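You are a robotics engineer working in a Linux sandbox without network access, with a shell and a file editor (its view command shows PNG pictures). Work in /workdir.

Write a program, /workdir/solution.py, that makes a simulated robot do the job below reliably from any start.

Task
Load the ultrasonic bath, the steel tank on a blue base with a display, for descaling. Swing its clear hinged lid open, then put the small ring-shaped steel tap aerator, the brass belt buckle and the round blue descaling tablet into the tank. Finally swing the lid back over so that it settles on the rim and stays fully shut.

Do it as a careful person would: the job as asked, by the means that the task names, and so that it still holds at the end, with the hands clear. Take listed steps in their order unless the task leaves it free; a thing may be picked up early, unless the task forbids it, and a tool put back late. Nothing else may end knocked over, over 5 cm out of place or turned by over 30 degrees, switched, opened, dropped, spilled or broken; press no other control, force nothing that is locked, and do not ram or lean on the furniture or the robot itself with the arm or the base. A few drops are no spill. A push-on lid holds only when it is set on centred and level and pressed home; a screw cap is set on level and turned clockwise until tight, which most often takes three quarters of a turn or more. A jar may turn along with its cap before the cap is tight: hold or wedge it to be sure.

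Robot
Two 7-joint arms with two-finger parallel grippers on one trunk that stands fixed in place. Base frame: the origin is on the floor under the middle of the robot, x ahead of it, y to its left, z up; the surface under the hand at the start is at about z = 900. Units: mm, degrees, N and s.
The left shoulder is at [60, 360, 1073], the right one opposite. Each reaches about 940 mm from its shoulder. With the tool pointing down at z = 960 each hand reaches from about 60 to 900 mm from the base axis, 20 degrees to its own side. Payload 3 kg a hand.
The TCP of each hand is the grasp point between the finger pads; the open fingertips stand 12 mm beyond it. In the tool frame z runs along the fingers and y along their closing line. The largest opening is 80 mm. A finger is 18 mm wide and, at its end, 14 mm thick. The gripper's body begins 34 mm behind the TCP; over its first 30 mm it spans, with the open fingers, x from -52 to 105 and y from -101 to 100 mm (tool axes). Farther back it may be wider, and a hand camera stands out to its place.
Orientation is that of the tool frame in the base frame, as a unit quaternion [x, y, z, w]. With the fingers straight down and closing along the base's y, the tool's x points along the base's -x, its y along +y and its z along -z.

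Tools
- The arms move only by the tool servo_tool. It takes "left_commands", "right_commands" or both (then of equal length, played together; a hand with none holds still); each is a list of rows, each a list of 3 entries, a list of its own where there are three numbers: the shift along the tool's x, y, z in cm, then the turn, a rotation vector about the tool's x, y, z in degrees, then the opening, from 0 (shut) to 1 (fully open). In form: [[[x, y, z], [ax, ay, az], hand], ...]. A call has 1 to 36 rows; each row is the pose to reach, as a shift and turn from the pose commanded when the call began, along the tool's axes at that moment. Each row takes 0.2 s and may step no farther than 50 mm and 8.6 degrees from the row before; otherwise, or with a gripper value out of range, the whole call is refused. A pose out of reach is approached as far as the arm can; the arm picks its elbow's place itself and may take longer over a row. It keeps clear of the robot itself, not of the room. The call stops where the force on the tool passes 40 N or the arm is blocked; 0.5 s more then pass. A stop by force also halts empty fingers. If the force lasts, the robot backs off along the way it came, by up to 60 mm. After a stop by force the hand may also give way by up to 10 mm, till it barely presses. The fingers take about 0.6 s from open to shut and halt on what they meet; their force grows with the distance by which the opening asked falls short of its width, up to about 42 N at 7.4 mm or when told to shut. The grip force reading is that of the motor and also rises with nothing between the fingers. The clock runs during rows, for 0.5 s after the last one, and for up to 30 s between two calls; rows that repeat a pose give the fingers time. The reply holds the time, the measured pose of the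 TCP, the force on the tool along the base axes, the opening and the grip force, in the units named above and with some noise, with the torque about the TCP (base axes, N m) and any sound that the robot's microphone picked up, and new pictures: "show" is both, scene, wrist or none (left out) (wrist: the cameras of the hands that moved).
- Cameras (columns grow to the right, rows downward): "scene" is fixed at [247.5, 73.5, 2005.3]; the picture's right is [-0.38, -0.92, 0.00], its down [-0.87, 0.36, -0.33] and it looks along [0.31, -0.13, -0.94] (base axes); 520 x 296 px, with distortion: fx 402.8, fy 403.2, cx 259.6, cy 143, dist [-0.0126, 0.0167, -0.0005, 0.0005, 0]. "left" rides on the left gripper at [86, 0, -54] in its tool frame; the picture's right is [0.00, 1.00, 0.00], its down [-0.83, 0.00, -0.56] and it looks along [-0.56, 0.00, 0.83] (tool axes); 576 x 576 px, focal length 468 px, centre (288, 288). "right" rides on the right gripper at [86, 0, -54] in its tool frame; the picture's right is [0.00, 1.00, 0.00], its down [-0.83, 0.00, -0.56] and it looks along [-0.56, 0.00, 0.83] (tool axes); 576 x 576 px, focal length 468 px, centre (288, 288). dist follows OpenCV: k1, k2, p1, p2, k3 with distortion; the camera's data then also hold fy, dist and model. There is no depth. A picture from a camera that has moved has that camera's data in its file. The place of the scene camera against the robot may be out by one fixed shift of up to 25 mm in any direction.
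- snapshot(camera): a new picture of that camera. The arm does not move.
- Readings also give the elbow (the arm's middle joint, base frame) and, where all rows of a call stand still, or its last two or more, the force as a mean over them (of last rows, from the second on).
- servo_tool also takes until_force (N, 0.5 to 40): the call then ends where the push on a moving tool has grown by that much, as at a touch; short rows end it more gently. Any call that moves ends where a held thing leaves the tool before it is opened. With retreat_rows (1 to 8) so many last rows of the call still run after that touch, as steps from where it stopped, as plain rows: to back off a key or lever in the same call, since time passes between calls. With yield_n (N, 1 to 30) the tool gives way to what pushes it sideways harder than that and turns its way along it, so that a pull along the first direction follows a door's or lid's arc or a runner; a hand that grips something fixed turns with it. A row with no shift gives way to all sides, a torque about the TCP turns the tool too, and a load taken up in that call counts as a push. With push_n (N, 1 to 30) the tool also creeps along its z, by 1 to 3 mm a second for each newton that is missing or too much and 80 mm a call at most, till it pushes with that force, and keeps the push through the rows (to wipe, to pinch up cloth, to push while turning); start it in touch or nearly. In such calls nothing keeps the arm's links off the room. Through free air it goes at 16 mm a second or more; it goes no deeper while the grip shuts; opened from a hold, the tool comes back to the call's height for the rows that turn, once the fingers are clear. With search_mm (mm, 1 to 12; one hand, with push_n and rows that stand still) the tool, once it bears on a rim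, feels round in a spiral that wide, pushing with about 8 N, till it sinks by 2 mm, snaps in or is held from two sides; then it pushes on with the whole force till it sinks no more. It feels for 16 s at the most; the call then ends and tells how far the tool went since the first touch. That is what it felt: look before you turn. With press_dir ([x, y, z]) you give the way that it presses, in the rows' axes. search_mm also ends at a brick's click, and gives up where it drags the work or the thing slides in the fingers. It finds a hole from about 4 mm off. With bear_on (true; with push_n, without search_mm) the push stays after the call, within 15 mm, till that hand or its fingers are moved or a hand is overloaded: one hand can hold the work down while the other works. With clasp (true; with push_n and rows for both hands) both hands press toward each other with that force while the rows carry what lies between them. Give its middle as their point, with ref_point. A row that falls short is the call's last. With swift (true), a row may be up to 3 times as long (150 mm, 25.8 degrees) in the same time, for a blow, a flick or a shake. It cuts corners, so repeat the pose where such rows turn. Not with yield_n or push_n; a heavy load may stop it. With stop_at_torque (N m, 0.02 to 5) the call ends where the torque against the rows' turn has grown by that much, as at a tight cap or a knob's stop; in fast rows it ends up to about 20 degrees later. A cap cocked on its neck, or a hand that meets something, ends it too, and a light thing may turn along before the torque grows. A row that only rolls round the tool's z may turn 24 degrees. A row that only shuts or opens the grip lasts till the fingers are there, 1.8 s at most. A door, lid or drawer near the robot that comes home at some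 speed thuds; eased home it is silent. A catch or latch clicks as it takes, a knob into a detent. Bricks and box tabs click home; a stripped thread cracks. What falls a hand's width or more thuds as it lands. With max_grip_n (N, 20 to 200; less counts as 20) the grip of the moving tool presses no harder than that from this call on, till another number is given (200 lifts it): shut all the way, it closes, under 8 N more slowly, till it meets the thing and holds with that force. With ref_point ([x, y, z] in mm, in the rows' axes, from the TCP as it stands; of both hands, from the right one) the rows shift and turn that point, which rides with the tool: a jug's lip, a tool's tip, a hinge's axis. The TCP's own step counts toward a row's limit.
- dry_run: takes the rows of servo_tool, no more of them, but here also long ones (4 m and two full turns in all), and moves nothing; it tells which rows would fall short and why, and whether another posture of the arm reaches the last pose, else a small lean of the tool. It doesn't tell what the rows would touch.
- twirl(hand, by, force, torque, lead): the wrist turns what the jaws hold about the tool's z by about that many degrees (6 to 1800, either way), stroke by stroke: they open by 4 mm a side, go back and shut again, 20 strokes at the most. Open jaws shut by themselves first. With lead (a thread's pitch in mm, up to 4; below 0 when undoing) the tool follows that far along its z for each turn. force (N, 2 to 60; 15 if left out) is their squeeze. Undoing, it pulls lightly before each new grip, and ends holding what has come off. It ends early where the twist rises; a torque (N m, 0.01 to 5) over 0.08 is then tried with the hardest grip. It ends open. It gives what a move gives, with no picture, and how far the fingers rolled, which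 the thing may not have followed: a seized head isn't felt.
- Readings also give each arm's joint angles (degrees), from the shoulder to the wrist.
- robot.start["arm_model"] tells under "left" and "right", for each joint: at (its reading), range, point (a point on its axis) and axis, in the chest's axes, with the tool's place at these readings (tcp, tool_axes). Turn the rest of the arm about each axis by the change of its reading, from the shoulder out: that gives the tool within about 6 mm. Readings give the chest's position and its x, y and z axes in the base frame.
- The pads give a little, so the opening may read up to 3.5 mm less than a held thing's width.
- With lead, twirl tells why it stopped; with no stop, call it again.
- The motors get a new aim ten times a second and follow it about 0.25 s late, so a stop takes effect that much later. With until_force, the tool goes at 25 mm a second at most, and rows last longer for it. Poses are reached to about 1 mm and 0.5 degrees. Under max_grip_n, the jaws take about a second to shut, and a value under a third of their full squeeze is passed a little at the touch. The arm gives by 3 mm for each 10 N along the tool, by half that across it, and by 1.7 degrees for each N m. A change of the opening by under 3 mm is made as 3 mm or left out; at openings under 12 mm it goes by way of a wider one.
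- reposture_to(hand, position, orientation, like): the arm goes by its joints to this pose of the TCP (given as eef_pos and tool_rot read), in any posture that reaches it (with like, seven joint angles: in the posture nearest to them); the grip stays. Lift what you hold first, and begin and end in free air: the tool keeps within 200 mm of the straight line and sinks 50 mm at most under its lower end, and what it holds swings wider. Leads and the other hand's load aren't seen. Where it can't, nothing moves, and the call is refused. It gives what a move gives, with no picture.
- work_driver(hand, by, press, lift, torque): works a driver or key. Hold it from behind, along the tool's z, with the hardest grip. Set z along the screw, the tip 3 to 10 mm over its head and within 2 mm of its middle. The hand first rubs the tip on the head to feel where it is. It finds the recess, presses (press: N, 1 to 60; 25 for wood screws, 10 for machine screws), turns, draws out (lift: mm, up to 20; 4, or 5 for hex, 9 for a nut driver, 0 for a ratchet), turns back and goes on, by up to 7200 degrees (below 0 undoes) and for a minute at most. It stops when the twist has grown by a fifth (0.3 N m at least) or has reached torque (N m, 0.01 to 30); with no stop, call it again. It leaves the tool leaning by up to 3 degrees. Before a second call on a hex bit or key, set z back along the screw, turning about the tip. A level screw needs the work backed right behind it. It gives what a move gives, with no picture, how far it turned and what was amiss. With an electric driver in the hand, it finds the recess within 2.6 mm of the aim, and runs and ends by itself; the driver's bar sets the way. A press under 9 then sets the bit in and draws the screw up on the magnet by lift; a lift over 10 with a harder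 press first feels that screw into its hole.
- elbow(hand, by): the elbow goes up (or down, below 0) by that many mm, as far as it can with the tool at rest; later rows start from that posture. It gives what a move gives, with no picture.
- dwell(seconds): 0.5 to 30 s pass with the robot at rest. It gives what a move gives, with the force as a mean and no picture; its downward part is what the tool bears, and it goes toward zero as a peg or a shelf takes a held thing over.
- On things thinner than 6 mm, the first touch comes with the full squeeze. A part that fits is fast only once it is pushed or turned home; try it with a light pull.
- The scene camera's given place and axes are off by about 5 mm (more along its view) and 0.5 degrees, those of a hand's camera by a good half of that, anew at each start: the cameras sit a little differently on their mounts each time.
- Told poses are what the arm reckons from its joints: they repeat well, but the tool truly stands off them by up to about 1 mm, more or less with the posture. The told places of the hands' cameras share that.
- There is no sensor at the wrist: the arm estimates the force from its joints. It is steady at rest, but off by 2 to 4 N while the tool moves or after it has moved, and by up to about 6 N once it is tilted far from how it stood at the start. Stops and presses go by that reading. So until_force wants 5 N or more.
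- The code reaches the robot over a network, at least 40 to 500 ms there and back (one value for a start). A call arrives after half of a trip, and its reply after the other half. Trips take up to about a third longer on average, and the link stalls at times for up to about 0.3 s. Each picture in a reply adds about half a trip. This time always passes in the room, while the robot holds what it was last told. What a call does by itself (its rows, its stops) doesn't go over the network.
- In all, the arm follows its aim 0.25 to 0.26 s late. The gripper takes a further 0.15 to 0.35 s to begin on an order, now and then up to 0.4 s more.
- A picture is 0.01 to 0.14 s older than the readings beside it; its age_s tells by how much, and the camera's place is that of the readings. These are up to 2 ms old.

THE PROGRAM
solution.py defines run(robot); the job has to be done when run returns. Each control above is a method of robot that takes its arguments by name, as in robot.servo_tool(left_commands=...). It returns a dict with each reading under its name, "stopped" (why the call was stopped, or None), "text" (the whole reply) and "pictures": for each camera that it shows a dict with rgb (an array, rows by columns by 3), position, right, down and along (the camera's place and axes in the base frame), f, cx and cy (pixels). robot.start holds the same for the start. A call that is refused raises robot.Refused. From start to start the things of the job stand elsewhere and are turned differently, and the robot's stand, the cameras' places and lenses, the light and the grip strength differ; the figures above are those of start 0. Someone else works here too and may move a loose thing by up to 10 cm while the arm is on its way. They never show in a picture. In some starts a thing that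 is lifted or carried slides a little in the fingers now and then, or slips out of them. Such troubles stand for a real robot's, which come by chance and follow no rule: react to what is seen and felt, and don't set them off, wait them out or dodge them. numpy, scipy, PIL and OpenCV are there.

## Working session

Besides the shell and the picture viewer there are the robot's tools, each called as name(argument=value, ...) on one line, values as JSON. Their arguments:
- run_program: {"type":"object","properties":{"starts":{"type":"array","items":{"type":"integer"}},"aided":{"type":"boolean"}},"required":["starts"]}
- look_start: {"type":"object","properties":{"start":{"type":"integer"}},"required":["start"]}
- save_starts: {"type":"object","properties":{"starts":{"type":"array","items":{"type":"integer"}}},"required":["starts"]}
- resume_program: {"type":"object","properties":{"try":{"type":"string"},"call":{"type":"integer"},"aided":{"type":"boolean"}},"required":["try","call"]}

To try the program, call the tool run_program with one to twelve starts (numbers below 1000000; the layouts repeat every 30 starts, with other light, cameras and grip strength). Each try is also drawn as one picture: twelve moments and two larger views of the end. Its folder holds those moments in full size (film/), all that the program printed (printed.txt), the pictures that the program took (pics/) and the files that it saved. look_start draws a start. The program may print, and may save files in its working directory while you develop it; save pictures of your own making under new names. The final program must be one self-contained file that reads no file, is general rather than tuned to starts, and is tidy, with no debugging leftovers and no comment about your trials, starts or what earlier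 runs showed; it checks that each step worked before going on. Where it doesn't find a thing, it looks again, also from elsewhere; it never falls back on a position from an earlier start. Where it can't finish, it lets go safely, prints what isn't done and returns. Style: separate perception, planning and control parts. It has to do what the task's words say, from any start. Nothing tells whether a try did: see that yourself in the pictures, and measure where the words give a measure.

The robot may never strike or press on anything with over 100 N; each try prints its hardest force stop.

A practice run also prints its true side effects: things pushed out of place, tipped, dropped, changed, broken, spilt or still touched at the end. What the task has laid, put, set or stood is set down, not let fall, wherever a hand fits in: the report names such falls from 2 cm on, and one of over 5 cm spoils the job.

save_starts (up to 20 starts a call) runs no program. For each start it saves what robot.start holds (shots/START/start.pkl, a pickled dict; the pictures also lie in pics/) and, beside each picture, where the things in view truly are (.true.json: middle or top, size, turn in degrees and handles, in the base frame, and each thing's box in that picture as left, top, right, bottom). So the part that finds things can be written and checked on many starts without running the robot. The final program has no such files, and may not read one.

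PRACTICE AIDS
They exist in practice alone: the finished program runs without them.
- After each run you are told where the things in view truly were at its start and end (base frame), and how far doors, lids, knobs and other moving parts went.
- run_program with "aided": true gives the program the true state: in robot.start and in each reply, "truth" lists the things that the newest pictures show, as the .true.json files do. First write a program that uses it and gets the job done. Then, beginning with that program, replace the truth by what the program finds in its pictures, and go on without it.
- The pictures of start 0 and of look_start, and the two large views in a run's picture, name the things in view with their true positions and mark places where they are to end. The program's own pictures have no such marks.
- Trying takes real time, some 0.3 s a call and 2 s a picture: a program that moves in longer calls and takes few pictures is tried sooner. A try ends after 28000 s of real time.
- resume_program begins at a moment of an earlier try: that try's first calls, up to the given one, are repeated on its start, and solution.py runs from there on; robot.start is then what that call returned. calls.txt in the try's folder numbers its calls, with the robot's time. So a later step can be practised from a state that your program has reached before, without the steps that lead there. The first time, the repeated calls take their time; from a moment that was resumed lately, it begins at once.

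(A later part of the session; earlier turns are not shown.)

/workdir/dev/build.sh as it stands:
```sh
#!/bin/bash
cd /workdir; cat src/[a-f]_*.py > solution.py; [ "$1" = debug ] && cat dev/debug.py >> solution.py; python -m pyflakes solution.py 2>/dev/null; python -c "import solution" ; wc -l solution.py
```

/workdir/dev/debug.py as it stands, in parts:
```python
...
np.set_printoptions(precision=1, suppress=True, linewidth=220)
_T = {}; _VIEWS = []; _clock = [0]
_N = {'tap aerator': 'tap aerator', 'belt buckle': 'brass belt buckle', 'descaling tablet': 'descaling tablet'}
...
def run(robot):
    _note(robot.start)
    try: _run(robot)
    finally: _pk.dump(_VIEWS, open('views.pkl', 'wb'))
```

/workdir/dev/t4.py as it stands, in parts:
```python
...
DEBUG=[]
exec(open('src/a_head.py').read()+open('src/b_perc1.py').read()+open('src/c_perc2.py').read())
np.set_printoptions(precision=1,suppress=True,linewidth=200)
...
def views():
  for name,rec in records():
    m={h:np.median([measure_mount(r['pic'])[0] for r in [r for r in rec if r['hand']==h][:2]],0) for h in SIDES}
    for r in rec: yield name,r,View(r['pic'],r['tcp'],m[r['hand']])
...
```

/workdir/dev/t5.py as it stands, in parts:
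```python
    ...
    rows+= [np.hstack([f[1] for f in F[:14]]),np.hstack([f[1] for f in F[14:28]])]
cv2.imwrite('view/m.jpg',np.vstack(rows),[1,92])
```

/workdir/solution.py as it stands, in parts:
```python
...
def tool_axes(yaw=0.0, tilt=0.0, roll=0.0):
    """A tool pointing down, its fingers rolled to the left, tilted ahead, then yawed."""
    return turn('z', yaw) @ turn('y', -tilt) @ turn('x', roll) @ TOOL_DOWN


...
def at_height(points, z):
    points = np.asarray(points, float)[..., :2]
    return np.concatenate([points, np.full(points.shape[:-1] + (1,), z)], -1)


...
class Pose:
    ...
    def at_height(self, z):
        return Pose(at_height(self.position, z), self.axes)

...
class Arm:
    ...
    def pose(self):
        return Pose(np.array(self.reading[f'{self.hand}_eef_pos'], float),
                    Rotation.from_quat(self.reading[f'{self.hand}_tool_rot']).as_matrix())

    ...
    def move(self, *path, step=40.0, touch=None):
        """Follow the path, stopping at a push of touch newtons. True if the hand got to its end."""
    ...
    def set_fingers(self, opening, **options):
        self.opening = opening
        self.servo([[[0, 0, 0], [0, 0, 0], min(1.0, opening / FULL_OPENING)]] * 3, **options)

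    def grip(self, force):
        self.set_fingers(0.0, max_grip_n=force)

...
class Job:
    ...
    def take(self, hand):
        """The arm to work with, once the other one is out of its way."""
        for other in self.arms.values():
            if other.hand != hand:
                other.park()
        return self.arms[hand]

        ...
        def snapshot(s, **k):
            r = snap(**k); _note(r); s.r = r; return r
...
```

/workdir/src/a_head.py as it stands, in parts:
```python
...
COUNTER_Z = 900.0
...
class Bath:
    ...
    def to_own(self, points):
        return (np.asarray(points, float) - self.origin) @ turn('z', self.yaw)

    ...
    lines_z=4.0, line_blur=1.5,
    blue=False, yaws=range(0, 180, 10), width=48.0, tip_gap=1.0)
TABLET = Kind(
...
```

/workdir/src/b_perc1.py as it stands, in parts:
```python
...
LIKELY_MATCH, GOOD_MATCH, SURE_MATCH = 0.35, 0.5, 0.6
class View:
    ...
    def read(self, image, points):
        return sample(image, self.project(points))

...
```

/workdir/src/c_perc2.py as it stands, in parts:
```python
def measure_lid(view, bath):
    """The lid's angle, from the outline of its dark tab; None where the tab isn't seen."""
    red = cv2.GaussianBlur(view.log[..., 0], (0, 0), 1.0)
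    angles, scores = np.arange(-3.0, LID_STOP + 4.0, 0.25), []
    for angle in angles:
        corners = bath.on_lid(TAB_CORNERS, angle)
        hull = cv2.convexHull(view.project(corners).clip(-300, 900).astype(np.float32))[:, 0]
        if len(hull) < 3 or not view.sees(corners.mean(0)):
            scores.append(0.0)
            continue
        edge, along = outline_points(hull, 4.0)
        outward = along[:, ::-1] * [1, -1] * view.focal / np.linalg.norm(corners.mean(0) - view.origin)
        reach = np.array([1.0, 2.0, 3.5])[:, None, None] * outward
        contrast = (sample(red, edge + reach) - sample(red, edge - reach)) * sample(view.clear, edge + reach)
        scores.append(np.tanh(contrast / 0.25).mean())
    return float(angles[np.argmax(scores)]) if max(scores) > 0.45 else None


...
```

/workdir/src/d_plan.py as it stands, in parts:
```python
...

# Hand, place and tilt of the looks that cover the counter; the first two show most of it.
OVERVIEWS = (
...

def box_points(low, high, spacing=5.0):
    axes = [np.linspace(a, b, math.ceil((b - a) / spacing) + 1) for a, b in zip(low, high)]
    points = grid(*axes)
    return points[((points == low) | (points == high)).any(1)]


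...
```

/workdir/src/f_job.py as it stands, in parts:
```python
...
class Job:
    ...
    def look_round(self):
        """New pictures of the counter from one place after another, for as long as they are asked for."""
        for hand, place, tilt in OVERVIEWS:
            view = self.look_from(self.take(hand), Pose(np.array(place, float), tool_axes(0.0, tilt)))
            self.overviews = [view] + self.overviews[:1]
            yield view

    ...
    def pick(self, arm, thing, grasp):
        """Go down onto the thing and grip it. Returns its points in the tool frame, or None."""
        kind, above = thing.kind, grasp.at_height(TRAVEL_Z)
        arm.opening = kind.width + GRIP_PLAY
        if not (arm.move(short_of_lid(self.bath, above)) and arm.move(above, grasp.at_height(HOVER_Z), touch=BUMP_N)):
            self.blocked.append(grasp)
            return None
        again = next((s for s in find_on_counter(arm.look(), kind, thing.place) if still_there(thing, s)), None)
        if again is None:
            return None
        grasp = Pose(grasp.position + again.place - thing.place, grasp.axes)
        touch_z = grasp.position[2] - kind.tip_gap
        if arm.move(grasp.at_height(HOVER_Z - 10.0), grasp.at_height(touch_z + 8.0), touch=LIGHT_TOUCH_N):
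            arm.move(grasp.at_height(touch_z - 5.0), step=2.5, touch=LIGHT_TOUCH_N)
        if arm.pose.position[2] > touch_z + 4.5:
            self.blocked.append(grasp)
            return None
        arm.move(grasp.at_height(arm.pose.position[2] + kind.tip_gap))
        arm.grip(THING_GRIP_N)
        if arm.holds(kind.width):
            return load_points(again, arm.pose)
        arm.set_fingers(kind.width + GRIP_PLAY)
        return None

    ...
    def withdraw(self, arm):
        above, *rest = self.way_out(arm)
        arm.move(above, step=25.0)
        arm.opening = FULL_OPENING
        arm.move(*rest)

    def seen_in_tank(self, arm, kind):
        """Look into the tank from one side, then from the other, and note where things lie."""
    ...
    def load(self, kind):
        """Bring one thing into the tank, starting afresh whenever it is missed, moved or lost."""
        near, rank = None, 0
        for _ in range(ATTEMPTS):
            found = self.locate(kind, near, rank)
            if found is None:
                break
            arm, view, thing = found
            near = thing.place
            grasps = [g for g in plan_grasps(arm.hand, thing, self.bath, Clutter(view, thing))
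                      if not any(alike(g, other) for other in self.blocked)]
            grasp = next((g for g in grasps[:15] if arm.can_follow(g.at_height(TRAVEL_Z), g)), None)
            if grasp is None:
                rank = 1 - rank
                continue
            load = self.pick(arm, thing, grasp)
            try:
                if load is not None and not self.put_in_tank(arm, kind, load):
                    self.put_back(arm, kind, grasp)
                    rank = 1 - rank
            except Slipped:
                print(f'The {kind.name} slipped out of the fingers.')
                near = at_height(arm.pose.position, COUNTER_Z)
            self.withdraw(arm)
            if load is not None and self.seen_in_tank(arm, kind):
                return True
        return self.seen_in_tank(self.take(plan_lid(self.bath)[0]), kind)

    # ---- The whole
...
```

```bash
cd /workdir && sed -i "s/^_T = {}; _VIEWS/_LOG = []; _print = print\ndef print(*a):\n    s = ' '.join(map(str, a)); _LOG.append(s)\n    if s[:3] in ('The', 'Not', 'Sto'): _print(s)\n_T = {}; _VIEWS/; s/    finally: _pk.dump(_VIEWS, open('views.pkl', 'wb'))/    finally: _pk.dump(_VIEWS, open('views.pkl', 'wb')); open('log.txt', 'w').write('\\\\n'.join(_LOG))/" dev/debug.py && tail -3 dev/debug.py && sed -n 1,150p runs/007_start0/printed.txt | sed 's/ F\[[^]]*\]//; s/<[a-z_<]*//' | cut -c1-230
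```

```text
    _note(robot.start)
    try: _run(robot)
    finally: _pk.dump(_VIEWS, open('views.pkl', 'wb')); open('log.txt', 'w').write('\n'.join(_LOG))
  t2 r park n8 [ 389.6 -400.1 1250.2] [ 0. -0.  0.] w79.9 q[  4 -40  -7 129  -5  91  -2] el1367 
  t4 l look_from n4 [ 430.3  169.8 1329.7] [  0. -12.   0.] w79.9 q[  8 -14  14  93   8 112  23] el1399 
  view 0
find_bath (0.6s): (array([749.6,  78.5,  -0.1]), [826.0, 80.0, 1046.0])
  t7 l look_from n8 [ 605.2   78.6 1140.5] [-0.  0. -0.] w79.9 q[11 10 18 96 -3 74 29] el1371 
  view 1
find_bath (0.1s): (array([749.2,  79.4,  -0.2]), [826.0, 80.0, 1046.0])
  t8 l look_from n2 [ 604.3   79.  1141.1] [-0.  0. -0.] w79.9 q[11 10 18 96 -3 74 29] el1371 
  view 2
find_bath (0.1s): (array([749.3,  79.5,  -0.1]), [826.0, 80.0, 1046.0])
measure_lid (0.1s): (0.25, -0.0)
  t11 l face_tab n8 [ 595.6   80.4 1106.8] [-1. 45.  0.] w79.9 q[  8  -4  20 130 -56  22  74] el1394 
  view 3
measure_lid (0.2s): (0.0, -0.0)
  t13 l move_tab n5 [ 638.3   79.6 1063.9] [-0. 45. -0.] w79.9 q[  7   6  18 123 -67  20  82] el1379 
  t15 l move_tab n8 [ 659.7   79.7 1042.3] [-0. 45. -0.] w79.9 q[  7  11  17 119 -71  20  85] el1367 
  t18 l set_fingers n3 [ 659.8   80.  1042.3] [-0. 45. -0.] w59.9 q[  7  11  17 119 -71  20  85] el1367 
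  t26 l move_tab n34 [ 854.4   79.7 1208.9] [ 0. 49.  0.] w60.1 q[  8  35  19  68 -44  38  45] el1289 
  t27 l set_fingers n3 [ 855.3   79.2 1207.9] [ 0. 50. -0.] w79.9 q[  8  35  19  68 -44  37  46] el1289 
  t29 l face_tab n5 [ 786.    79.4 1267.4] [ 0. 50.  0.] w79.9 q[  6  20  21  82 -41  38  46] el1345 
  view 4
measure_lid (0.2s): (102.75, 102.0)
  t32 l swing_lid n9 [ 603.8   80.4 1140.2] [-0.  0.  0.] w79.9 q[ 1 10 28 97 -6 74 31] el1371 
find_on_counter (0.6s): ('tap aerator', ['[782.5 238.5 900. ] yaw0 0.92', '[544. 100. 900.] yaw0 0.38'], ([782.0, 240.0, 908.0], 102.0, 0))
  t34 l look_from n6 [ 680.   239.3 1118.8] [-0. -0. -0.] w79.9 q[-12  15  26  94  -7  74  15] el1359 
  view 5
find_on_counter (0.1s): ('tap aerator', ['[782. 240. 900.] yaw0 0.92'], ([782.0, 240.0, 908.0], 102.0, 0))
plan_grasps (0.1s): (9, [array([-75.,  -0.,   0.]), array([-90.,  -0.,   0.]), array([-105.,   -0.,    0.])])
  dry True [782. 240. 916.] [-75.  -0.   0.]
  t38 l pick n12 [ 679.7  239.5 1120.3] [-75.  -0.   0.] w44.0 q[-17  15  32  94  -8  73 -58] el1360 
  t48 l pick n8 [782.1 239.  985.1] [-75.   0.  -0.] w44.0 q[-11  41  28  75 -19  68 -56] el1262 
  view 6
find_on_counter (0.1s): ('tap aerator', ['[781.  239.5 900. ] yaw0 0.85'], ([782.0, 240.0, 908.0], 102.0, 0))
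  t52 l pick n4 [781.4 239.9 919.9] [-75.   0.   0.] w44.0 q[-10  45  27  79 -21  60 -54] el1246 
  t53 l pick n7 [780.6 239.3 912.4] [-75.   0.   0.] w44.0 q[-10  45  26  79 -21  60 -55] el1242 ["stopped in row 7 (left hand): the force on the tool changed by as much as was asked; the commanded pose now lies on the row's line,
  t54 l pick n2 [781.1 239.2 915.8] [-75.   0.   0.] w44.0 q[-10  45  26  79 -21  61 -55] el1243 
  t57 l set_fingers n3 [781.1 239.5 915.8] [-75.   0.   0.] w23.4 q[-10  45  26  79 -21  61 -55] el1243 
  t63 l carry n26 [ 680.4  239.9 1121.1] [-0. -0. -0.] w23.4 q[-9 14 23 94 -6 74 14] el1360 
  t65 l carry n9 [ 605.2   79.7 1139.8] [-0. -0. -0.] w23.4 q[ 1 11 28 96 -5 75 30] el1370 
  t66 l look_from n2 [ 604.8   79.7 1139.7] [0. 0. 0.] w23.4 q[ 2 10 28 97 -6 74 31] el1371 
  view 7
find_bath (0.1s): (array([749.5,  79.2,  -0.2]), [826.0, 80.0, 1046.0])
plan_deposits (1.0s): 764
  dry True [724.7 127.3 979.5] [-0. -0. 24.]
  t70 l carry n9 [ 724.9  126.8 1085.7] [-0. -0. 24.] w23.4 q[ 12  39  22  61 -34  94  32] el1269 
  t74 l carry n4 [724.4 127.1 990. ] [-0.  0. 24.] w21.8 q[ 11  41  21  72 -35  83  37] el1261 
  t77 l carry n7 [724.4 127.4 978.6] [-0.  0. 24.] w21.8 q[ 11  42  21  73 -35  82  38] el1258 ["stopped in row 7 (left hand): the force on the tool changed by as much as was asked; the commanded pose now lies on the row's line, a
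  t78 l set_fingers n3 [724.5 127.4 978.8] [-0.  0. 24.] w21.8 q[ 11  42  21  73 -35  82  38] el1258 
  t79 l set_fingers n3 [724.6 127.4 978.6] [-0.  0. 24.] w31.8 q[ 11  42  21  73 -35  82  38] el1258 
  t82 l put_in_tank n10 [ 724.1  127.2 1065.9] [-0.  0. 24.] w31.8 q[ 13  39  20  65 -33  92  33] el1271 
  t84 l withdraw n4 [ 724.2  127.4 1119.5] [-0.  0. 24.] w31.8 q[ 15  40  20  56 -33  99  30] el1267 
  t86 l withdraw n7 [ 679.9  128.1 1120.7] [ 0.  0. -0.] w79.9 q[-1 21 26 86 -9 76 26] el1342 
  t89 l look_from n14 [ 699.7   90.6 1134.2] [-85.  -0.  -0.] w79.9 q[ -4  31  38  72 -19  83 -53] el1310 
  view 8
  t90 l withdraw n2 [ 699.7   90.6 1134.2] [-85.  -0.  -0.] w79.9 q[ -4  31  38  72 -19  83 -53] el1310 
  t94 l withdraw n15 [ 679.6   90.6 1120.2] [-0.  0. -0.] w79.9 q[  3  24  26  81 -10  77  29] el1332 
find_in_tank (0.1s): ('tap aerator', '[724.5 133.2 954. ] yaw0 0.75', ([725.0, 135.0, 962.0], 158.0, 0))
find_on_counter (2.0s): ('belt buckle', ['[560.5 100.5 900. ] yaw107 0.73', '[682. -18. 900.] yaw0 0.39'], ([561.0, 100.0, 904.0], -70.0, 0))
  t98 l look_from n6 [ 485.   100.1 1120.1] [-0. -0.  0.] w79.9 q[ -1 -12  31 123   6  68  26] el1397 
  view 9
find_on_counter (0.4s): ('belt buckle', ['[559.  100.5 900. ] yaw108 0.84'], ([561.0, 100.0, 904.0], -70.0, 0))
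plan_grasps (0.0s): (4, [array([18., -0.,  0.]), array([18., 10., -0.]), array([ 18., -10.,   0.])])
  dry True [559.  100.5 913. ] [18. -0.  0.]
  t100 l pick n4 [ 559.7  101.1 1119.5] [18. -0.  0.] w67.9 q[ -4   1  31 110   0  69  46] el1388 
  t106 l pick n6 [558.7  99.9 985.5] [18. -0.  0.] w67.9 q[ -2   9  30 122  -6  50  50] el1373 
  view 10
find_on_counter (0.4s): ('belt buckle', ['[560.5 100.5 900. ] yaw109 0.83'], ([561.0, 100.0, 904.0], -70.0, 0))
  t110 l pick n4 [560.7 100.3 919.8] [18. -0.  0.] w67.9 q[  0  16  28 124 -11  42  53] el1356 
  t112 l pick n7 [560.3  99.8 912.4] [18. -0.  0.] w67.9 q[  0  17  27 124 -12  42  54] el1353 ["stopped in row 6 (left hand): the force on the tool changed by as much as was asked; the commanded pose now lies on the row's line, a
  t113 l pick n2 [560.8 100.8 913.3] [18. -0.  0.] w67.9 q[  0  17  27 124 -12  42  53] el1354 
  t115 l set_fingers n3 [560.7 100.8 913.3] [18. -0.  0.] w44.2 q[  0  17  27 124 -12  42  53] el1354 
  t118 l carry n14 [ 560.8  101.2 1096.4] [18. -0.  0.] w24.4 q[ -1   2  29 112  -1  66  46] el1386 ['heard: thud', 'stopped in row 9 (left hand): the held thing left the tool; the commanded pose is now the measured one']
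  t119 l set_fingers n3 [ 560.4  101.1 1096.6] [18. -0.  0.] w0.0 q[ -1   2  29 113  -1  66  46] el1386 
The belt buckle slipped out of the fingers.
  t120 l withdraw n2 [ 560.4  101.2 1120. ] [18. -0.  0.] w0.0 q[ -1   1  29 110  -1  69  46] el1388 
  t122 l withdraw n5 [ 560.5  101.1 1119.9] [ 0. -0.  0.] w79.9 q[ -1   1  29 110  -1  69  28] el1387 
  t126 l look_from n14 [ 699.9   91.4 1135.2] [-85.   0.  -0.] w79.9 q[  0  30  32  72 -15  82 -54] el1314 
  view 11
  t127 l withdraw n2 [ 699.9   91.3 1135.2] [-85.   0.  -0.] w79.9 q[  0  30  32  72 -15  82 -54] el1314 
  t130 l withdraw n15 [ 679.8   91.6 1119.9] [-0.  0. -0.] w79.9 q[ 7 23 21 82 -8 77 28] el1334 
find_in_tank (0.1s): ('tap aerator', '[724.5 133.2 954. ] yaw0 0.77', ([725.0, 135.0, 962.0], 158.0, 0))
find_in_tank (0.2s): ('belt buckle', None, ([544.0, 150.0, 904.0], 117.0, 175))
  t134 l look_from n14 [ 699.    66.7 1134.5] [85.  0.  0.] w79.9 q[ 16  29  12  69  -6  83 112] el1310 
  view 12
  t135 l withdraw n2 [ 699.    66.8 1134.6] [84.  0.  0.] w79.9 q[ 16  29  12  69  -6  83 112] el1310 
  t139 l withdraw n15 [ 680.1   67.4 1120. ] [-0.  0.  0.] w79.9 q[  8  26  22  78 -10  78  30] el1325 
find_in_tank (0.1s): ('tap aerator', '[726.  135.2 954. ] yaw0 0.67', ([725.0, 135.0, 962.0], 158.0, 0))
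find_in_tank (0.2s): ('belt buckle', None, ([544.0, 150.0, 904.0], 117.0, 175))
  t141 l look_from n6 [ 484.9  100.4 1121.1] [0. 0. 0.] w79.9 q[  6 -12  24 123   5  68  28] el1398 
  view 13
find_on_counter (0.4s): ('belt buckle', ['[541.4 148.6 900. ] yaw116 0.85'], ([544.0, 150.0, 904.0], 117.0, 175))
  t143 l look_from n3 [ 466.1  148.9 1119.6] [0. 0. 0.] w79.9 q[  6 -19  20 130   7  68  22] el1397 
  view 14
find_on_counter (0.4s): ('belt buckle', ['[541.4 148.1 900. ] yaw116 0.74'], ([544.0, 150.0, 904.0], 117.0, 175))
plan_grasps (0.0s): (5, [array([26., -0.,  0.]), array([ 26., -10.,   0.]), array([26., 10., -0.])])
  dry True [541.4 148.1 913. ] [26. -0.  0.]
  t145 l pick n5 [ 541.3  147.9 1119.8] [26. -0. -0.] w68.0 q[  1  -6  22 118   3  68  48] el1395 
  t151 l pick n6 [541.7 147.8 984.9] [26.  0.  0.] w68.0 q[  2   3  22 129  -2  49  51] el1385 
  view 15
find_on_counter (0.3s): ('belt buckle', ['[541.9 149.1 900. ] yaw115 0.92'], ([544.0, 150.0, 904.0], 117.0, 175))
  t155 l pick n4 [542.1 148.6 920.4] [26.  0.  0.] w68.0 q[  2  10  21 132  -6  40  54] el1371 
  t157 l pick n7 [542.1 149.1 912.4] [26. -0. -0.] w68.0 q[  2  11  21 132  -6  39  54] el1369 ["stopped in row 6 (left hand): the force on the tool changed by as much as was asked; the commanded pose now lies on the row's line, a
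  t158 l pick n2 [540.9 149.5 913.4] [26.  0. -0.] w68.0 q[  2  10  21 132  -6  38  53] el1370 
  t161 l set_fingers n3 [541.  149.6 913.4] [26.  0. -0.] w44.4 q[  2  10  21 132  -6  38  53] el1370 
  t164 l carry n15 [ 541.8  148.3 1120. ] [ 0. -0.  0.] w44.2 q[  3  -6  20 118   2  68  22] el1395 
  t166 l carry n5 [ 604.3   79.1 1140. ] [-0. -0.  0.] w44.2 q[ 7 10 22 96 -4 75 30] el1371 
  t167 l look_from n2 [ 604.6   80.7 1139.9] [-0.  0. -0.] w44.2 q[ 6 10 22 97 -4 74 29] el1372 
  view 16
find_bath (0.1s): (array([749.4,  79.4,  -0.1]), [826.0, 80.0, 1046.0])
plan_deposits (1.3s): 359
  dry True [733.3  37.4 982. ] [ -0.  -0. -21.]
  t171 l carry n9 [ 733.1   37.1 1085.5] [ -0.  -0. -21.] w44.2 q[ 5 34 23 74  7 66 21] el1292 
  t174 l carry n4 [ 733.1   36.8 1014.1] [  0.  -0. -21.] w24.6 q[ 5 37 22 80  7 57 19] el1281 ['stopped in row 3 (left hand): the held thing left the tool; the commanded pose is now the measured one']
  t176 l set_fingers n3 [ 733.    37.2 1014. ] [  0.  -0. -21.] w0.0 q[ 5 37 22 80  7 57 19] el1281 
The belt buckle slipped out of the fingers.
  t177 l withdraw n6 [ 732.5   37.1 1119.6] [  0.  -0. -21.] w0.0 q[ 6 34 22 70  7 70 22] el1294 
  t179 l withdraw n6 [ 679.6   37.7 1120.1] [ 0.  0. -0.] w79.9 q[14 28 19 73 -9 80 32] el1315 
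  t183 l look_from n14 [ 700.1   90.4 1135.1] [-85.   0.  -0.] w79.9 q[  2  29  29  72 -13  82 -56] el1314 
  view 17
  t184 l withdraw n2 [ 700.1   90.5 1135.3] [-85.   0.  -0.] w79.9 q[  2  29  29  72 -13  82 -56] el1314 
  t187 l withdraw n15 [ 678.9   91.  1120.3] [-0.  0.  0.] w79.9 q[10 23 18 81 -7 77 27] el1334 
find_in_tank (0.1s): ('tap aerator', '[724.9 133.4 954. ] yaw0 0.73', ([725.0, 135.0, 962.0], 158.0, 0))
find_in_tank (0.2s): ('belt buckle', '[734.4  38.4 954. ] yaw79 0.69', ([739.0, 39.0, 958.0], 80.0, 176))
find_on_counter (0.6s): ('descaling tablet', [], ([415.0, -225.0, 908.0], 170.0, 0))
  t191 l look_from n10 [ 429.9  169.6 1329.6] [  0. -12.   0.] w79.9 q[  6 -14  15  94   8 111  22] el1399 
  view 18
find_on_counter (0.6s): ('descaling tablet', [], ([415.0, -225.0, 908.0], 170.0, 0))
  t194 l park n8 [ 389.4  399.5 1248.9] [ 0. -0. -0.] w79.9 q[ -4 -40  -2 129  -1  91  -5] el1369 
  t196 r look_from n7 [ 430.6 -199.4 1329.2] [ -0. -12.  -0.] w79.9 q[ 10 -16   9  95   6 112  20] el1399 
  view 19
find_on_counter (0.6s): ('descaling tablet', ['[ 415.  -223.5  900. ] yaw0 0.96'], ([415.0, -225.0, 908.0], 170.0, 0))
  t199 r look_from n7 [ 340.6 -223.8 1120. ] [-0. -0. -0.] w79.9 q[ 13 -46  11 151   8  75  18] el1350 
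  view 20
find_on_counter (0.1s): ('descaling tablet', ['[ 415.5 -224.   900. ] yaw0 0.93'], ([415.0, -225.0, 908.0], 170.0, 0))
plan_grasps (0.2s): (85, [array([ 0., -0.,  0.]), array([-15.,  -0.,   0.]), array([15., -0.,  0.])])
  dry True [ 415.5 -224.   916. ] [ 0. -0.  0.]
  t201 r pick n3 [ 414.8 -223.8 1119.9] [0. 0. 0.] w58.0 q[ 10 -32  10 142   6  70  16] el1383 
  t207 r pick n6 [ 415.6 -224.   985.8] [ 0.  0. -0.] w58.0 q[ 10 -23  12 156   6  47  16] el1396 
  view 21
find_on_counter (0.1s): ('descaling tablet', ['[ 415. -224.  900.] yaw0 0.92'], ([415.0, -225.0, 908.0], 170.0, 0))
  t211 r pick n4 [ 415.  -224.1  920.1] [ 0. -0.  0.] w58.0 q[  9 -13  13 159   6  34  17] el1399 
  t212 r pick n7 [ 414.9 -224.1  912.4] [ 0. -0.  0.] w58.0 q[  9 -12  13 159   5  32  17] el1399 ["stopped in row 5 (right hand): the force on the tool changed by as much as was asked; the commanded pose now lies on the row's lin
  t213 r pick n2 [ 415.1 -224.   916.4] [0. 0. 0.] w58.0 q[  9 -13  13 159   5  33  17] el1399 
  t215 r set_fingers n3 [ 415.1 -224.1  916.3] [ 0. -0.  0.] w37.0 q[  9 -13  13 159   5  33  17] el1399 
  t218 r carry n12 [ 414.3 -222.9 1120.2] [ 0.  0. -0.] w37.0 q[ 10 -32  10 142   5  70  16] el1383 
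  t222 r carry n16 [ 605.9   79.4 1139.3] [ 0.  0. -0.] w37.0 q[ 23  30  23  69 -11  84  44] el1310 
  t223 r look_from n2 [ 604.5   79.8 1139.9] [-0. -0. -0.] w37.0 q[ 23  30  23  69 -11  84  45] el1310 
  view 22
find_bath (0.1s): (array([750.1,  80.3,  -0.1]), [826.0, 80.0, 1046.0])
plan_deposits (1.3s): 334
```

```bash
cd /workdir && cat > dev/vw.py <<'E'
import sys,pickle,cv2,numpy as np
# vw.py cols size run:idx,idx ...
cols,size=int(sys.argv[1]),int(sys.argv[2]); ims=[]
for a in sys.argv[3:]:
    run,idx=a.split(':'); V=pickle.load(open(f'runs/{run}/views.pkl','rb'))
    for i in idx.split(','):
        im=cv2.resize(np.ascontiguousarray(V[int(i)]['pic']['rgb'][::-1,::-1,::-1]),(size,size),interpolation=cv2.INTER_AREA)
        cv2.putText(im,f'{run} {i}',(3,size-6),0,.45,(0,0,255)); ims.append(im)
while len(ims)%cols: ims.append(np.zeros_like(ims[0]))
cv2.imwrite('view/m.jpg',np.vstack([np.hstack(ims[i:i+cols]) for i in range(0,len(ims),cols)]),[1,90])
E
python dev/vw.py 3 480 007_start0:7,16,22,23,24 007_start5:0
```

```text
(no output)
```

View /workdir/view/m.jpg

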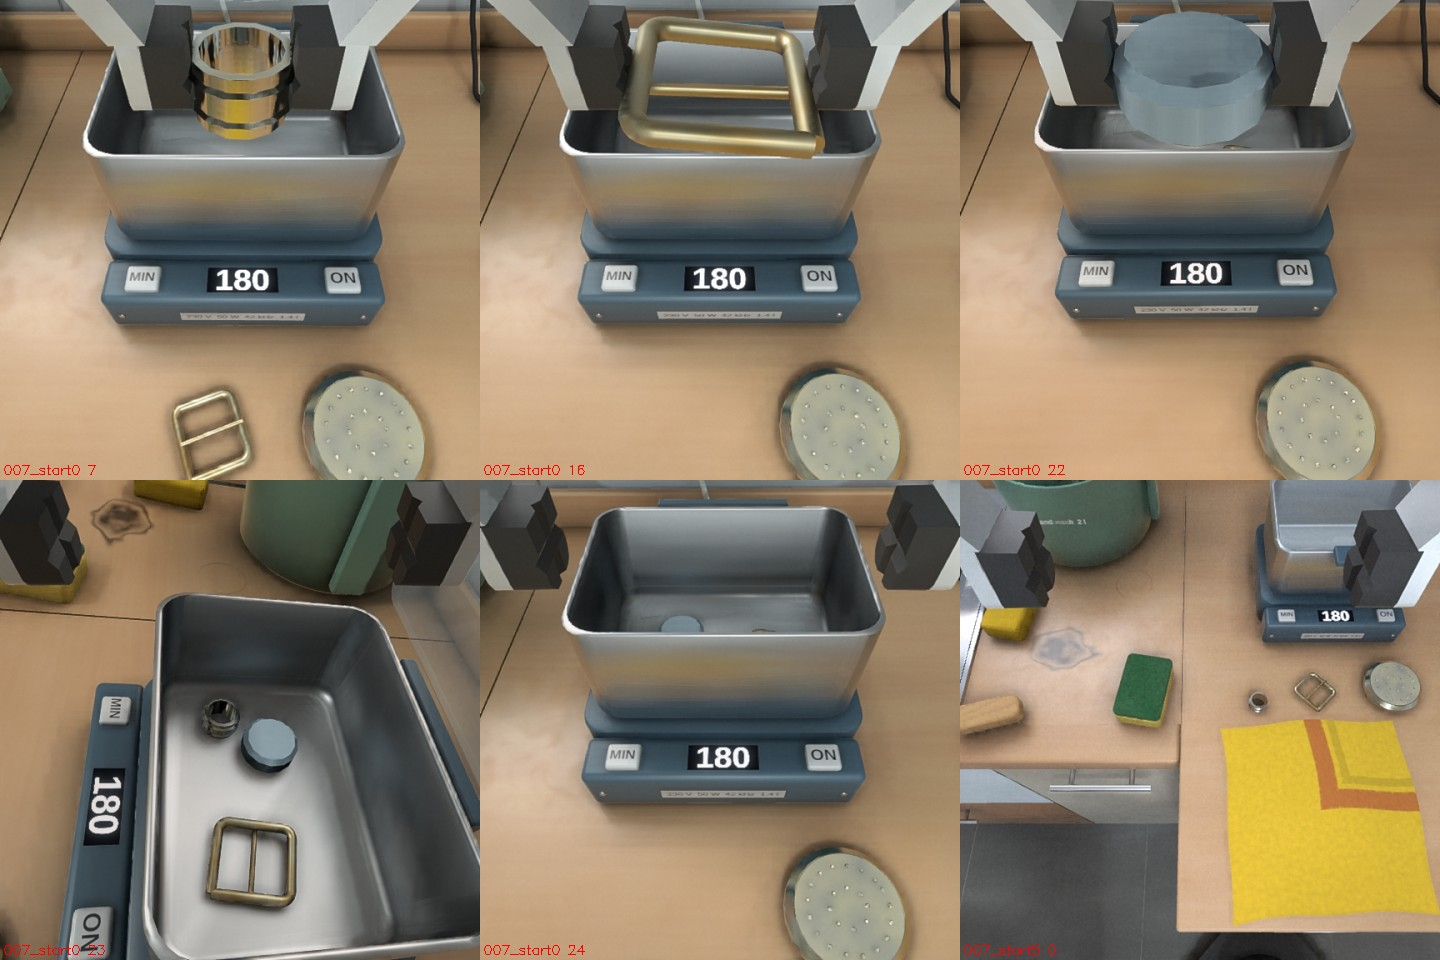

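```bash
cd /workdir && cat > dev/e5.py <<'E'

np.set_printoptions(precision=1, suppress=True, linewidth=220)
def run(robot):
    job = Job(robot); out=[]
    def tr():
        r = robot.snapshot(camera='left'); return next((t for t in r['truth'] if t['name']=='brass belt buckle'), None)
    t = next(t for t in robot.start['truth'] if t['name']=='brass belt buckle')
    arm = job.take('left')
    for gap, across, force in ((1,0,30),(0,0,30),(0,1,30),(1,1,30),(0,0,200),(0,1,200),(0,1,20),(-1,1,30)):
        yaw = (t['yaw'] + (0 if across else 90) + 90) % 180 - 90
        g = Pose(np.array([*t['centre'][:2], 912.]), tool_axes(yaw))
        arm.opening = 72
        arm.move(g.at_height(1000)); arm.move(g.at_height(922), step=20); arm.move(g.at_height(906), step=2.5, touch=6)
        z = arm.pose.position[2]
        if gap: arm.move(g.at_height(z+gap))
        arm.grip(force); s = f'gap{gap} across{across} f{force} touch {z} grip z {arm.pose.position[2]} F{arm.reading["left_contact_force"]} w{arm.width}'
        for k in range(3):
            ok = arm.move(g.at_height(960), Pose(g.position+[0,0,70], tool_axes(yaw,0,20)), Pose(g.position+[0,0,70], tool_axes(yaw,0,-20)), g.at_height(990), g.at_height(950), step=25)
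            robot.dwell(seconds=4)
            u = tr(); s += f" | {ok} w{arm.width} dz{u and round(u['centre'][2]-arm.pose.position[2],1)} tilt{u and u['tilt']}"
            if not ok: break
        arm.move(g.at_height(925), step=10); arm.move(g.at_height(914), step=3, touch=6); arm.set_fingers(75); arm.move(g.at_height(1030)); t = tr() or t
        print(s)
E
cat src/[a-f]_*.py dev/e5.py > solution.py
```

```text
(no output)
```

run_program(starts=[0,1], aided=true)

```text
start 0: the program ran to its end; ended at 267 s after 127 calls; force stops 6, the hardest at 40 N; side effects: brass belt buckle is still touched; brass belt buckle was let fall 5 cm into its place; picture: runs/008_start0/film.png
truly, at the start (base frame, mm): ultrasonic bath lid middle [745.0, 80.0, 1041.0], turned to -0.0 degrees (shut 0.0, open 105.0); tap aerator middle [782.0, 240.0, 908.0], turned 102.0 degrees; ultrasonic bath top [750.0, 80.0, 954.0], turned -90.0 degrees; brass belt buckle middle [561.0, 100.0, 904.0], turned -70.0 degrees; descaling tablet middle [415.0, -225.0, 908.0], turned 170.0 degrees
truly, at the end (base frame, mm): ultrasonic bath lid middle [776.0, 75.0, 1041.0], turned to -0.0 degrees (shut 0.0, open 105.0); tap aerator middle [782.0, 240.0, 908.0], turned 102.0 degrees; brass belt buckle middle [582.0, 108.0, 1017.0], turned -61.0 degrees; descaling tablet middle [415.0, -225.0, 908.0], turned 170.0 degrees; ultrasonic bath time button middle [690.0, 154.0, 946.0], slid to -0.0 (shut 0.0, open 3.0); ultrasonic bath start button middle [676.0, 15.0, 946.0], slid to -0.0 (shut 0.0, open 3.0); shower rose middle [560.0, 0.0, 908.0], turned -50.0 degrees; ultrasonic bath middle [763.0, 76.0, 968.0], turned -96.0 degrees; yellow duster middle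 [396.0, 118.0, 901.0], its own corners [[263.0, 231.0, 901.0], [282.0, -7.0, 901.0], [522.0, 11.0, 901.0], [504.0, 246.0, 901.0]], 100% lying open; sponge middle [550.0, 350.0, 916.0]; left top drawer middle [466.0, 50.0, 742.0], slid to 0.0 (shut 0.0, open 380.0); battery charger refresh button middle [575.0, -200.0, 925.0], slid to -0.0 (shut 0.0, open 3.0); battery charger middle [630.0, -200.0, 918.0], turned -90.0 degrees; wind-up torch crank middle [568.0, -558.0, 966.0], turned to 0.0 degrees (shut 0.0, open 360.0); ultrasonic bath cord middle [974.0, 92.0, 961.0]; battery tester button middle [576.0, -334.0, 927.0], slid to -0.0 (shut 0.0, open 3.0)
truly, parts that move: ultrasonic bath lid turns from 0 (shut) to 105 (open) degrees: -0 at the start, -0 to -0 on the way, -0 at the end; battery tester button slides from 0 (shut) to 3 (open) mm: -0 at the start, -0 to -0 on the way, -0 at the end; wind-up torch switch switch turns from 0 (shut) to 20 (open) degrees: -0 at the start, -0 to -0 on the way, -0 at the end; battery charger refresh button slides from 0 (shut) to 3 (open) mm: -0 at the start, -0 to -0 on the way, -0 at the end; ultrasonic bath time button slides from 0 (shut) to 3 (open) mm: -0 at the start, -0 to 0.3 on the way, -0 at the end; ultrasonic bath start button slides from 0 (shut) to 3 (open) mm: -0 at the start, -0 to -0 on the way, -0 at the end; left top drawer slides from 0 (shut) to 380 (open) mm: 0 at the start, 0 to 0 on the way, 0 at the end; wind-up torch crank turns from 0 (shut) to 360 (open) degrees: 0 at the start, 0 to 0 on the way, 0 at the end
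gap1 across0 f30 touch 912.2 grip z 913.1 F[-0.5, -1.2, -1.4] w44.2 | True w44.2 dz-9.2 tilt1 | True w44.2 dz-8.9 tilt1 | True w44.2 dz-9.3 tilt1
gap0 across0 f30 touch 912.3 grip z 912.4 F[-0.3, -1.2, 1.1] w44.2 | True w44.2 dz-7.9 tilt0 | True w44.2 dz-8.4 tilt0 | True w44.2 dz-8.7 tilt0
gap0 across1 f30 touch 962.7 grip z 962.3 F[-0.7, -0.4, -0.2] w0.0 | False w0.0 dz-61.6 tilt0
gap1 across1 f30 touch 914.1 grip z 914.3 F[-0.6, -1.2, 1.7] w47.9 | True w47.9 dz-10.4 tilt0 | False w47.9 dz-10.0 tilt17
gap0 across0 f200 touch 912.5 grip z 912.6 F[-0.1, -1.7, 0.6] w44.1 | True w44.0 dz-7.8 tilt0 | True w44.0 dz-8.1 tilt0 | True w44.0 dz-7.9 tilt0
gap0 across1 f200 touch 914.2 grip z 914.2 F[1.0, -1.4, 1.5] w47.6 | True w47.6 dz-9.5 tilt0 | True w47.6 dz-10.4 tilt0 | True w47.6 dz-10.0 tilt0
gap0 across1 f20 touch 914.2 grip z 914.4 F[0.0, -0.9, 0.2] w48.0 | False w39.2 dz-84.0 tilt175
gap-1 across1 f30 touch 999.5 grip z 998.4 F[-4.3, -2.2, 0.5] w0.0 | False w0.0 dz-80.5 tilt176

start 1: the program ran to its end; ended at 318 s after 148 calls; force stops 0; side effects: none; picture: runs/008_start1/film.png
truly, at the start (base frame, mm): ultrasonic bath lid middle [745.0, 80.0, 1041.0], turned to -0.0 degrees (shut 0.0, open 105.0); tap aerator middle [466.0, 269.0, 908.0], turned -39.0 degrees; ultrasonic bath top [750.0, 80.0, 954.0], turned -90.0 degrees; brass belt buckle middle [559.0, 161.0, 904.0], turned 18.0 degrees; descaling tablet middle [339.0, -128.0, 908.0], turned 134.0 degrees; ultrasonic bath start button middle [652.0, 10.0, 946.0], slid to -0.0 (shut 0.0, open 3.0); battery charger refresh button middle [575.0, -200.0, 925.0], slid to -0.0 (shut 0.0, open 3.0); shower rose middle [560.0, 0.0, 908.0], turned -50.0 degrees
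truly, at the end (base frame, mm): ultrasonic bath lid middle [745.0, 80.0, 1041.0], turned to -0.0 degrees (shut 0.0, open 105.0); ultrasonic bath top [750.0, 80.0, 954.0], turned -90.0 degrees; brass belt buckle middle [558.0, 165.0, 904.0], turned 13.0 degrees; descaling tablet middle [339.0, -128.0, 908.0], turned 134.0 degrees; ultrasonic bath time button middle [652.0, 150.0, 946.0], slid to -0.0 (shut 0.0, open 3.0); ultrasonic bath start button middle [652.0, 10.0, 946.0], slid to -0.0 (shut 0.0, open 3.0); shower rose middle [560.0, 0.0, 908.0], turned -50.0 degrees; sponge middle [550.0, 350.0, 916.0]; yellow duster middle [387.0, 118.0, 901.0], its own corners [[256.0, 235.0, 901.0], [268.0, -4.0, 901.0], [510.0, 6.0, 901.0], [498.0, 244.0, 901.0]], 100% lying open; ultrasonic bath middle [733.0, 80.0, 968.0], turned -90.0 degrees; left top drawer middle [466.0, 50.0, 742.0], slid to 0.0 (shut 0.0, open 380.0); wind-up torch crank middle [567.0, -558.0, 966.0], turned to 0.0 degrees (shut 0.0, open 360.0); battery tester button middle [576.0, -334.0, 927.0], slid to -0.0 (shut 0.0, open 3.0); battery charger refresh button middle [575.0, -200.0, 925.0], slid to -0.0 (shut 0.0, open 3.0); battery charger middle [630.0, -200.0, 918.0], turned -90.0 degrees; wind-up torch switch switch middle [609.0, -501.0, 941.0], turned to -0.0 degrees (shut 0.0, open 20.0)
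truly, parts that move: ultrasonic bath lid turns from 0 (shut) to 105 (open) degrees: -0 at the start, -0 to -0 on the way, -0 at the end; ultrasonic bath start button slides from 0 (shut) to 3 (open) mm: -0 at the start, -0 to -0 on the way, -0 at the end; battery charger refresh button slides from 0 (shut) to 3 (open) mm: -0 at the start, -0 to -0 on the way, -0 at the end; wind-up torch crank turns from 0 (shut) to 360 (open) degrees: 0 at the start, 0 to 0 on the way, 0 at the end; battery tester button slides from 0 (shut) to 3 (open) mm: -0 at the start, -0 to -0 on the way, -0 at the end; ultrasonic bath time button slides from 0 (shut) to 3 (open) mm: -0 at the start, -0 to -0 on the way, -0 at the end; left top drawer slides from 0 (shut) to 380 (open) mm: 0 at the start, 0 to 0 on the way, 0 at the end; wind-up torch switch switch turns from 0 (shut) to 20 (open) degrees: -0 at the start, -0 to -0 on the way, -0 at the end
gap1 across0 f30 touch 912.4 grip z 913.2 F[1.7, 0.1, 0.2] w44.4 | True w44.4 dz-9.0 tilt1 | True w44.4 dz-8.9 tilt0 | True w44.4 dz-8.9 tilt0
gap0 across0 f30 touch 912.3 grip z 912.3 F[0.4, -0.7, 1.5] w44.4 | True w44.4 dz-7.5 tilt0 | True w44.4 dz-7.4 tilt0 | True w44.4 dz-7.9 tilt0
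gap0 across1 f30 touch 912.1 grip z 912.1 F[0.0, -1.6, 0.6] w47.9 | True w47.9 dz-8.0 tilt0 | True w47.9 dz-8.1 tilt0 | True w47.9 dz-7.9 tilt0
gap1 across1 f30 touch 912.4 grip z 913.4 F[0.7, 0.4, 0.0] w47.9 | True w47.9 dz-8.6 tilt0 | True w47.9 dz-9.0 tilt0 | True w47.9 dz-9.0 tilt1
gap0 across0 f200 touch 912.3 grip z 913.5 F[1.3, -0.1, 2.5] w44.4 | True w44.4 dz-9.3 tilt1 | True w44.4 dz-8.5 tilt1 | True w44.4 dz-8.6 tilt1
gap0 across1 f200 touch 912.4 grip z 912.5 F[1.5, -1.0, -0.3] w47.9 | True w47.9 dz-8.4 tilt0 | True w47.9 dz-8.0 tilt0 | True w47.9 dz-8.8 tilt0
gap0 across1 f20 touch 912.2 grip z 912.3 F[1.2, 1.5, 0.9] w47.9 | True w47.9 dz-8.1 tilt0 | True w47.9 dz-7.5 tilt0 | True w47.9 dz-8.0 tilt0
gap-1 across1 f30 touch 912.2 grip z 912.4 F[1.3, -0.9, 3.5] w47.9 | True w47.9 dz-7.4 tilt0 | True w47.9 dz-8.3 tilt0 | True w47.9 dz-7.5 tilt0
```

```bash
cd /workdir && python - <<'E'
s=open('src/a_head.py').read()
s=s.replace("width=48.0, tip_gap=1.0","width=48.0, tip_gap=0.0")
open('src/a_head.py','w').write(s)
s=open('src/c_perc2.py').read()
s=s.replace("if max(scores) > 0.45 else None","if max(scores) > SURE_MATCH else None")
open('src/c_perc2.py','w').write(s)
s=open('src/d_plan.py').read()
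a=s.index("# Hand, place and tilt"); b=s.index("def box_points")
s=s[:a]+'''# Hand, place and tilt of the looks that cover the counter; the first three show most of it.
OVERVIEWS = (
    ('right', (430, -200, 1330), -12), ('left', (430, 170, 1330), -12), ('left', (460, 30, 1330), 3),
    ('left', (400, 60, 1250), -28), ('left', (600, 250, 1200), 0), ('left', (450, 430, 1280), -12),
    ('right', (400, -250, 1250), -28), ('right', (560, -220, 1250), 3), ('right', (450, -450, 1280), -12))


'''+s[b:]
open('src/d_plan.py','w').write(s)
s=open('src/f_job.py').read()
s=s.replace("self.overviews[:1]","self.overviews[:2]")
s=s.replace('''        arm.move(grasp.at_height(arm.pose.position[2] + kind.tip_gap))
''','''        if kind.tip_gap:
            arm.move(grasp.at_height(arm.pose.position[2] + kind.tip_gap))
''')
s=s.replace('''                near = at_height(arm.pose.position, COUNTER_Z)
            self.withdraw(arm)
            if load is not None and self.seen_in_tank(arm, kind):
                return True
''','''                near = at_height(arm.pose.position, COUNTER_Z)
            by_the_tank = np.linalg.norm(self.bath.to_own(arm.pose.position)[:2]) < 150.0
            self.withdraw(arm)
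            if load is not None and by_the_tank and self.seen_in_tank(arm, kind):
                return True
''')
open('src/f_job.py','w').write(s)
E
dev/build.sh debug
cat > dev/sum.py <<'E'
import sys,re,glob
# brief view of logs: events that are out of the ordinary
for d in sorted(glob.glob(f'runs/{sys.argv[1]}_start*'),key=lambda s:int(s.split('start')[1])):
    try: L=open(d+'/log.txt').read().split('\n')
    except FileNotFoundError: print(d,'no log'); continue
    print('==',d,len(L),'lines',sum(l.startswith('  view') for l in L),'views')
    for i,l in enumerate(L):
        odd=('heard' in l or 'left the tool' in l or 'out of reach' in l or 'blocked' in l or 'dry False' in l or l.startswith(('The ','Not','Sto')) and 'is loaded' not in l
             or ('stopped' in l and not re.search(r' (pick\S* n[67] |carry<put_in_tank\S* n7 |ease_lid)',l)) or (l.startswith('find_in_tank') and 'None, ' in l) or ('plan_grasps' in l and '(0, ' in l))
        if odd: print('  ',i,re.sub(r' q\[[^]]*\] el\d+','',l)[:250])
E
```

```text
1085 solution.py
```

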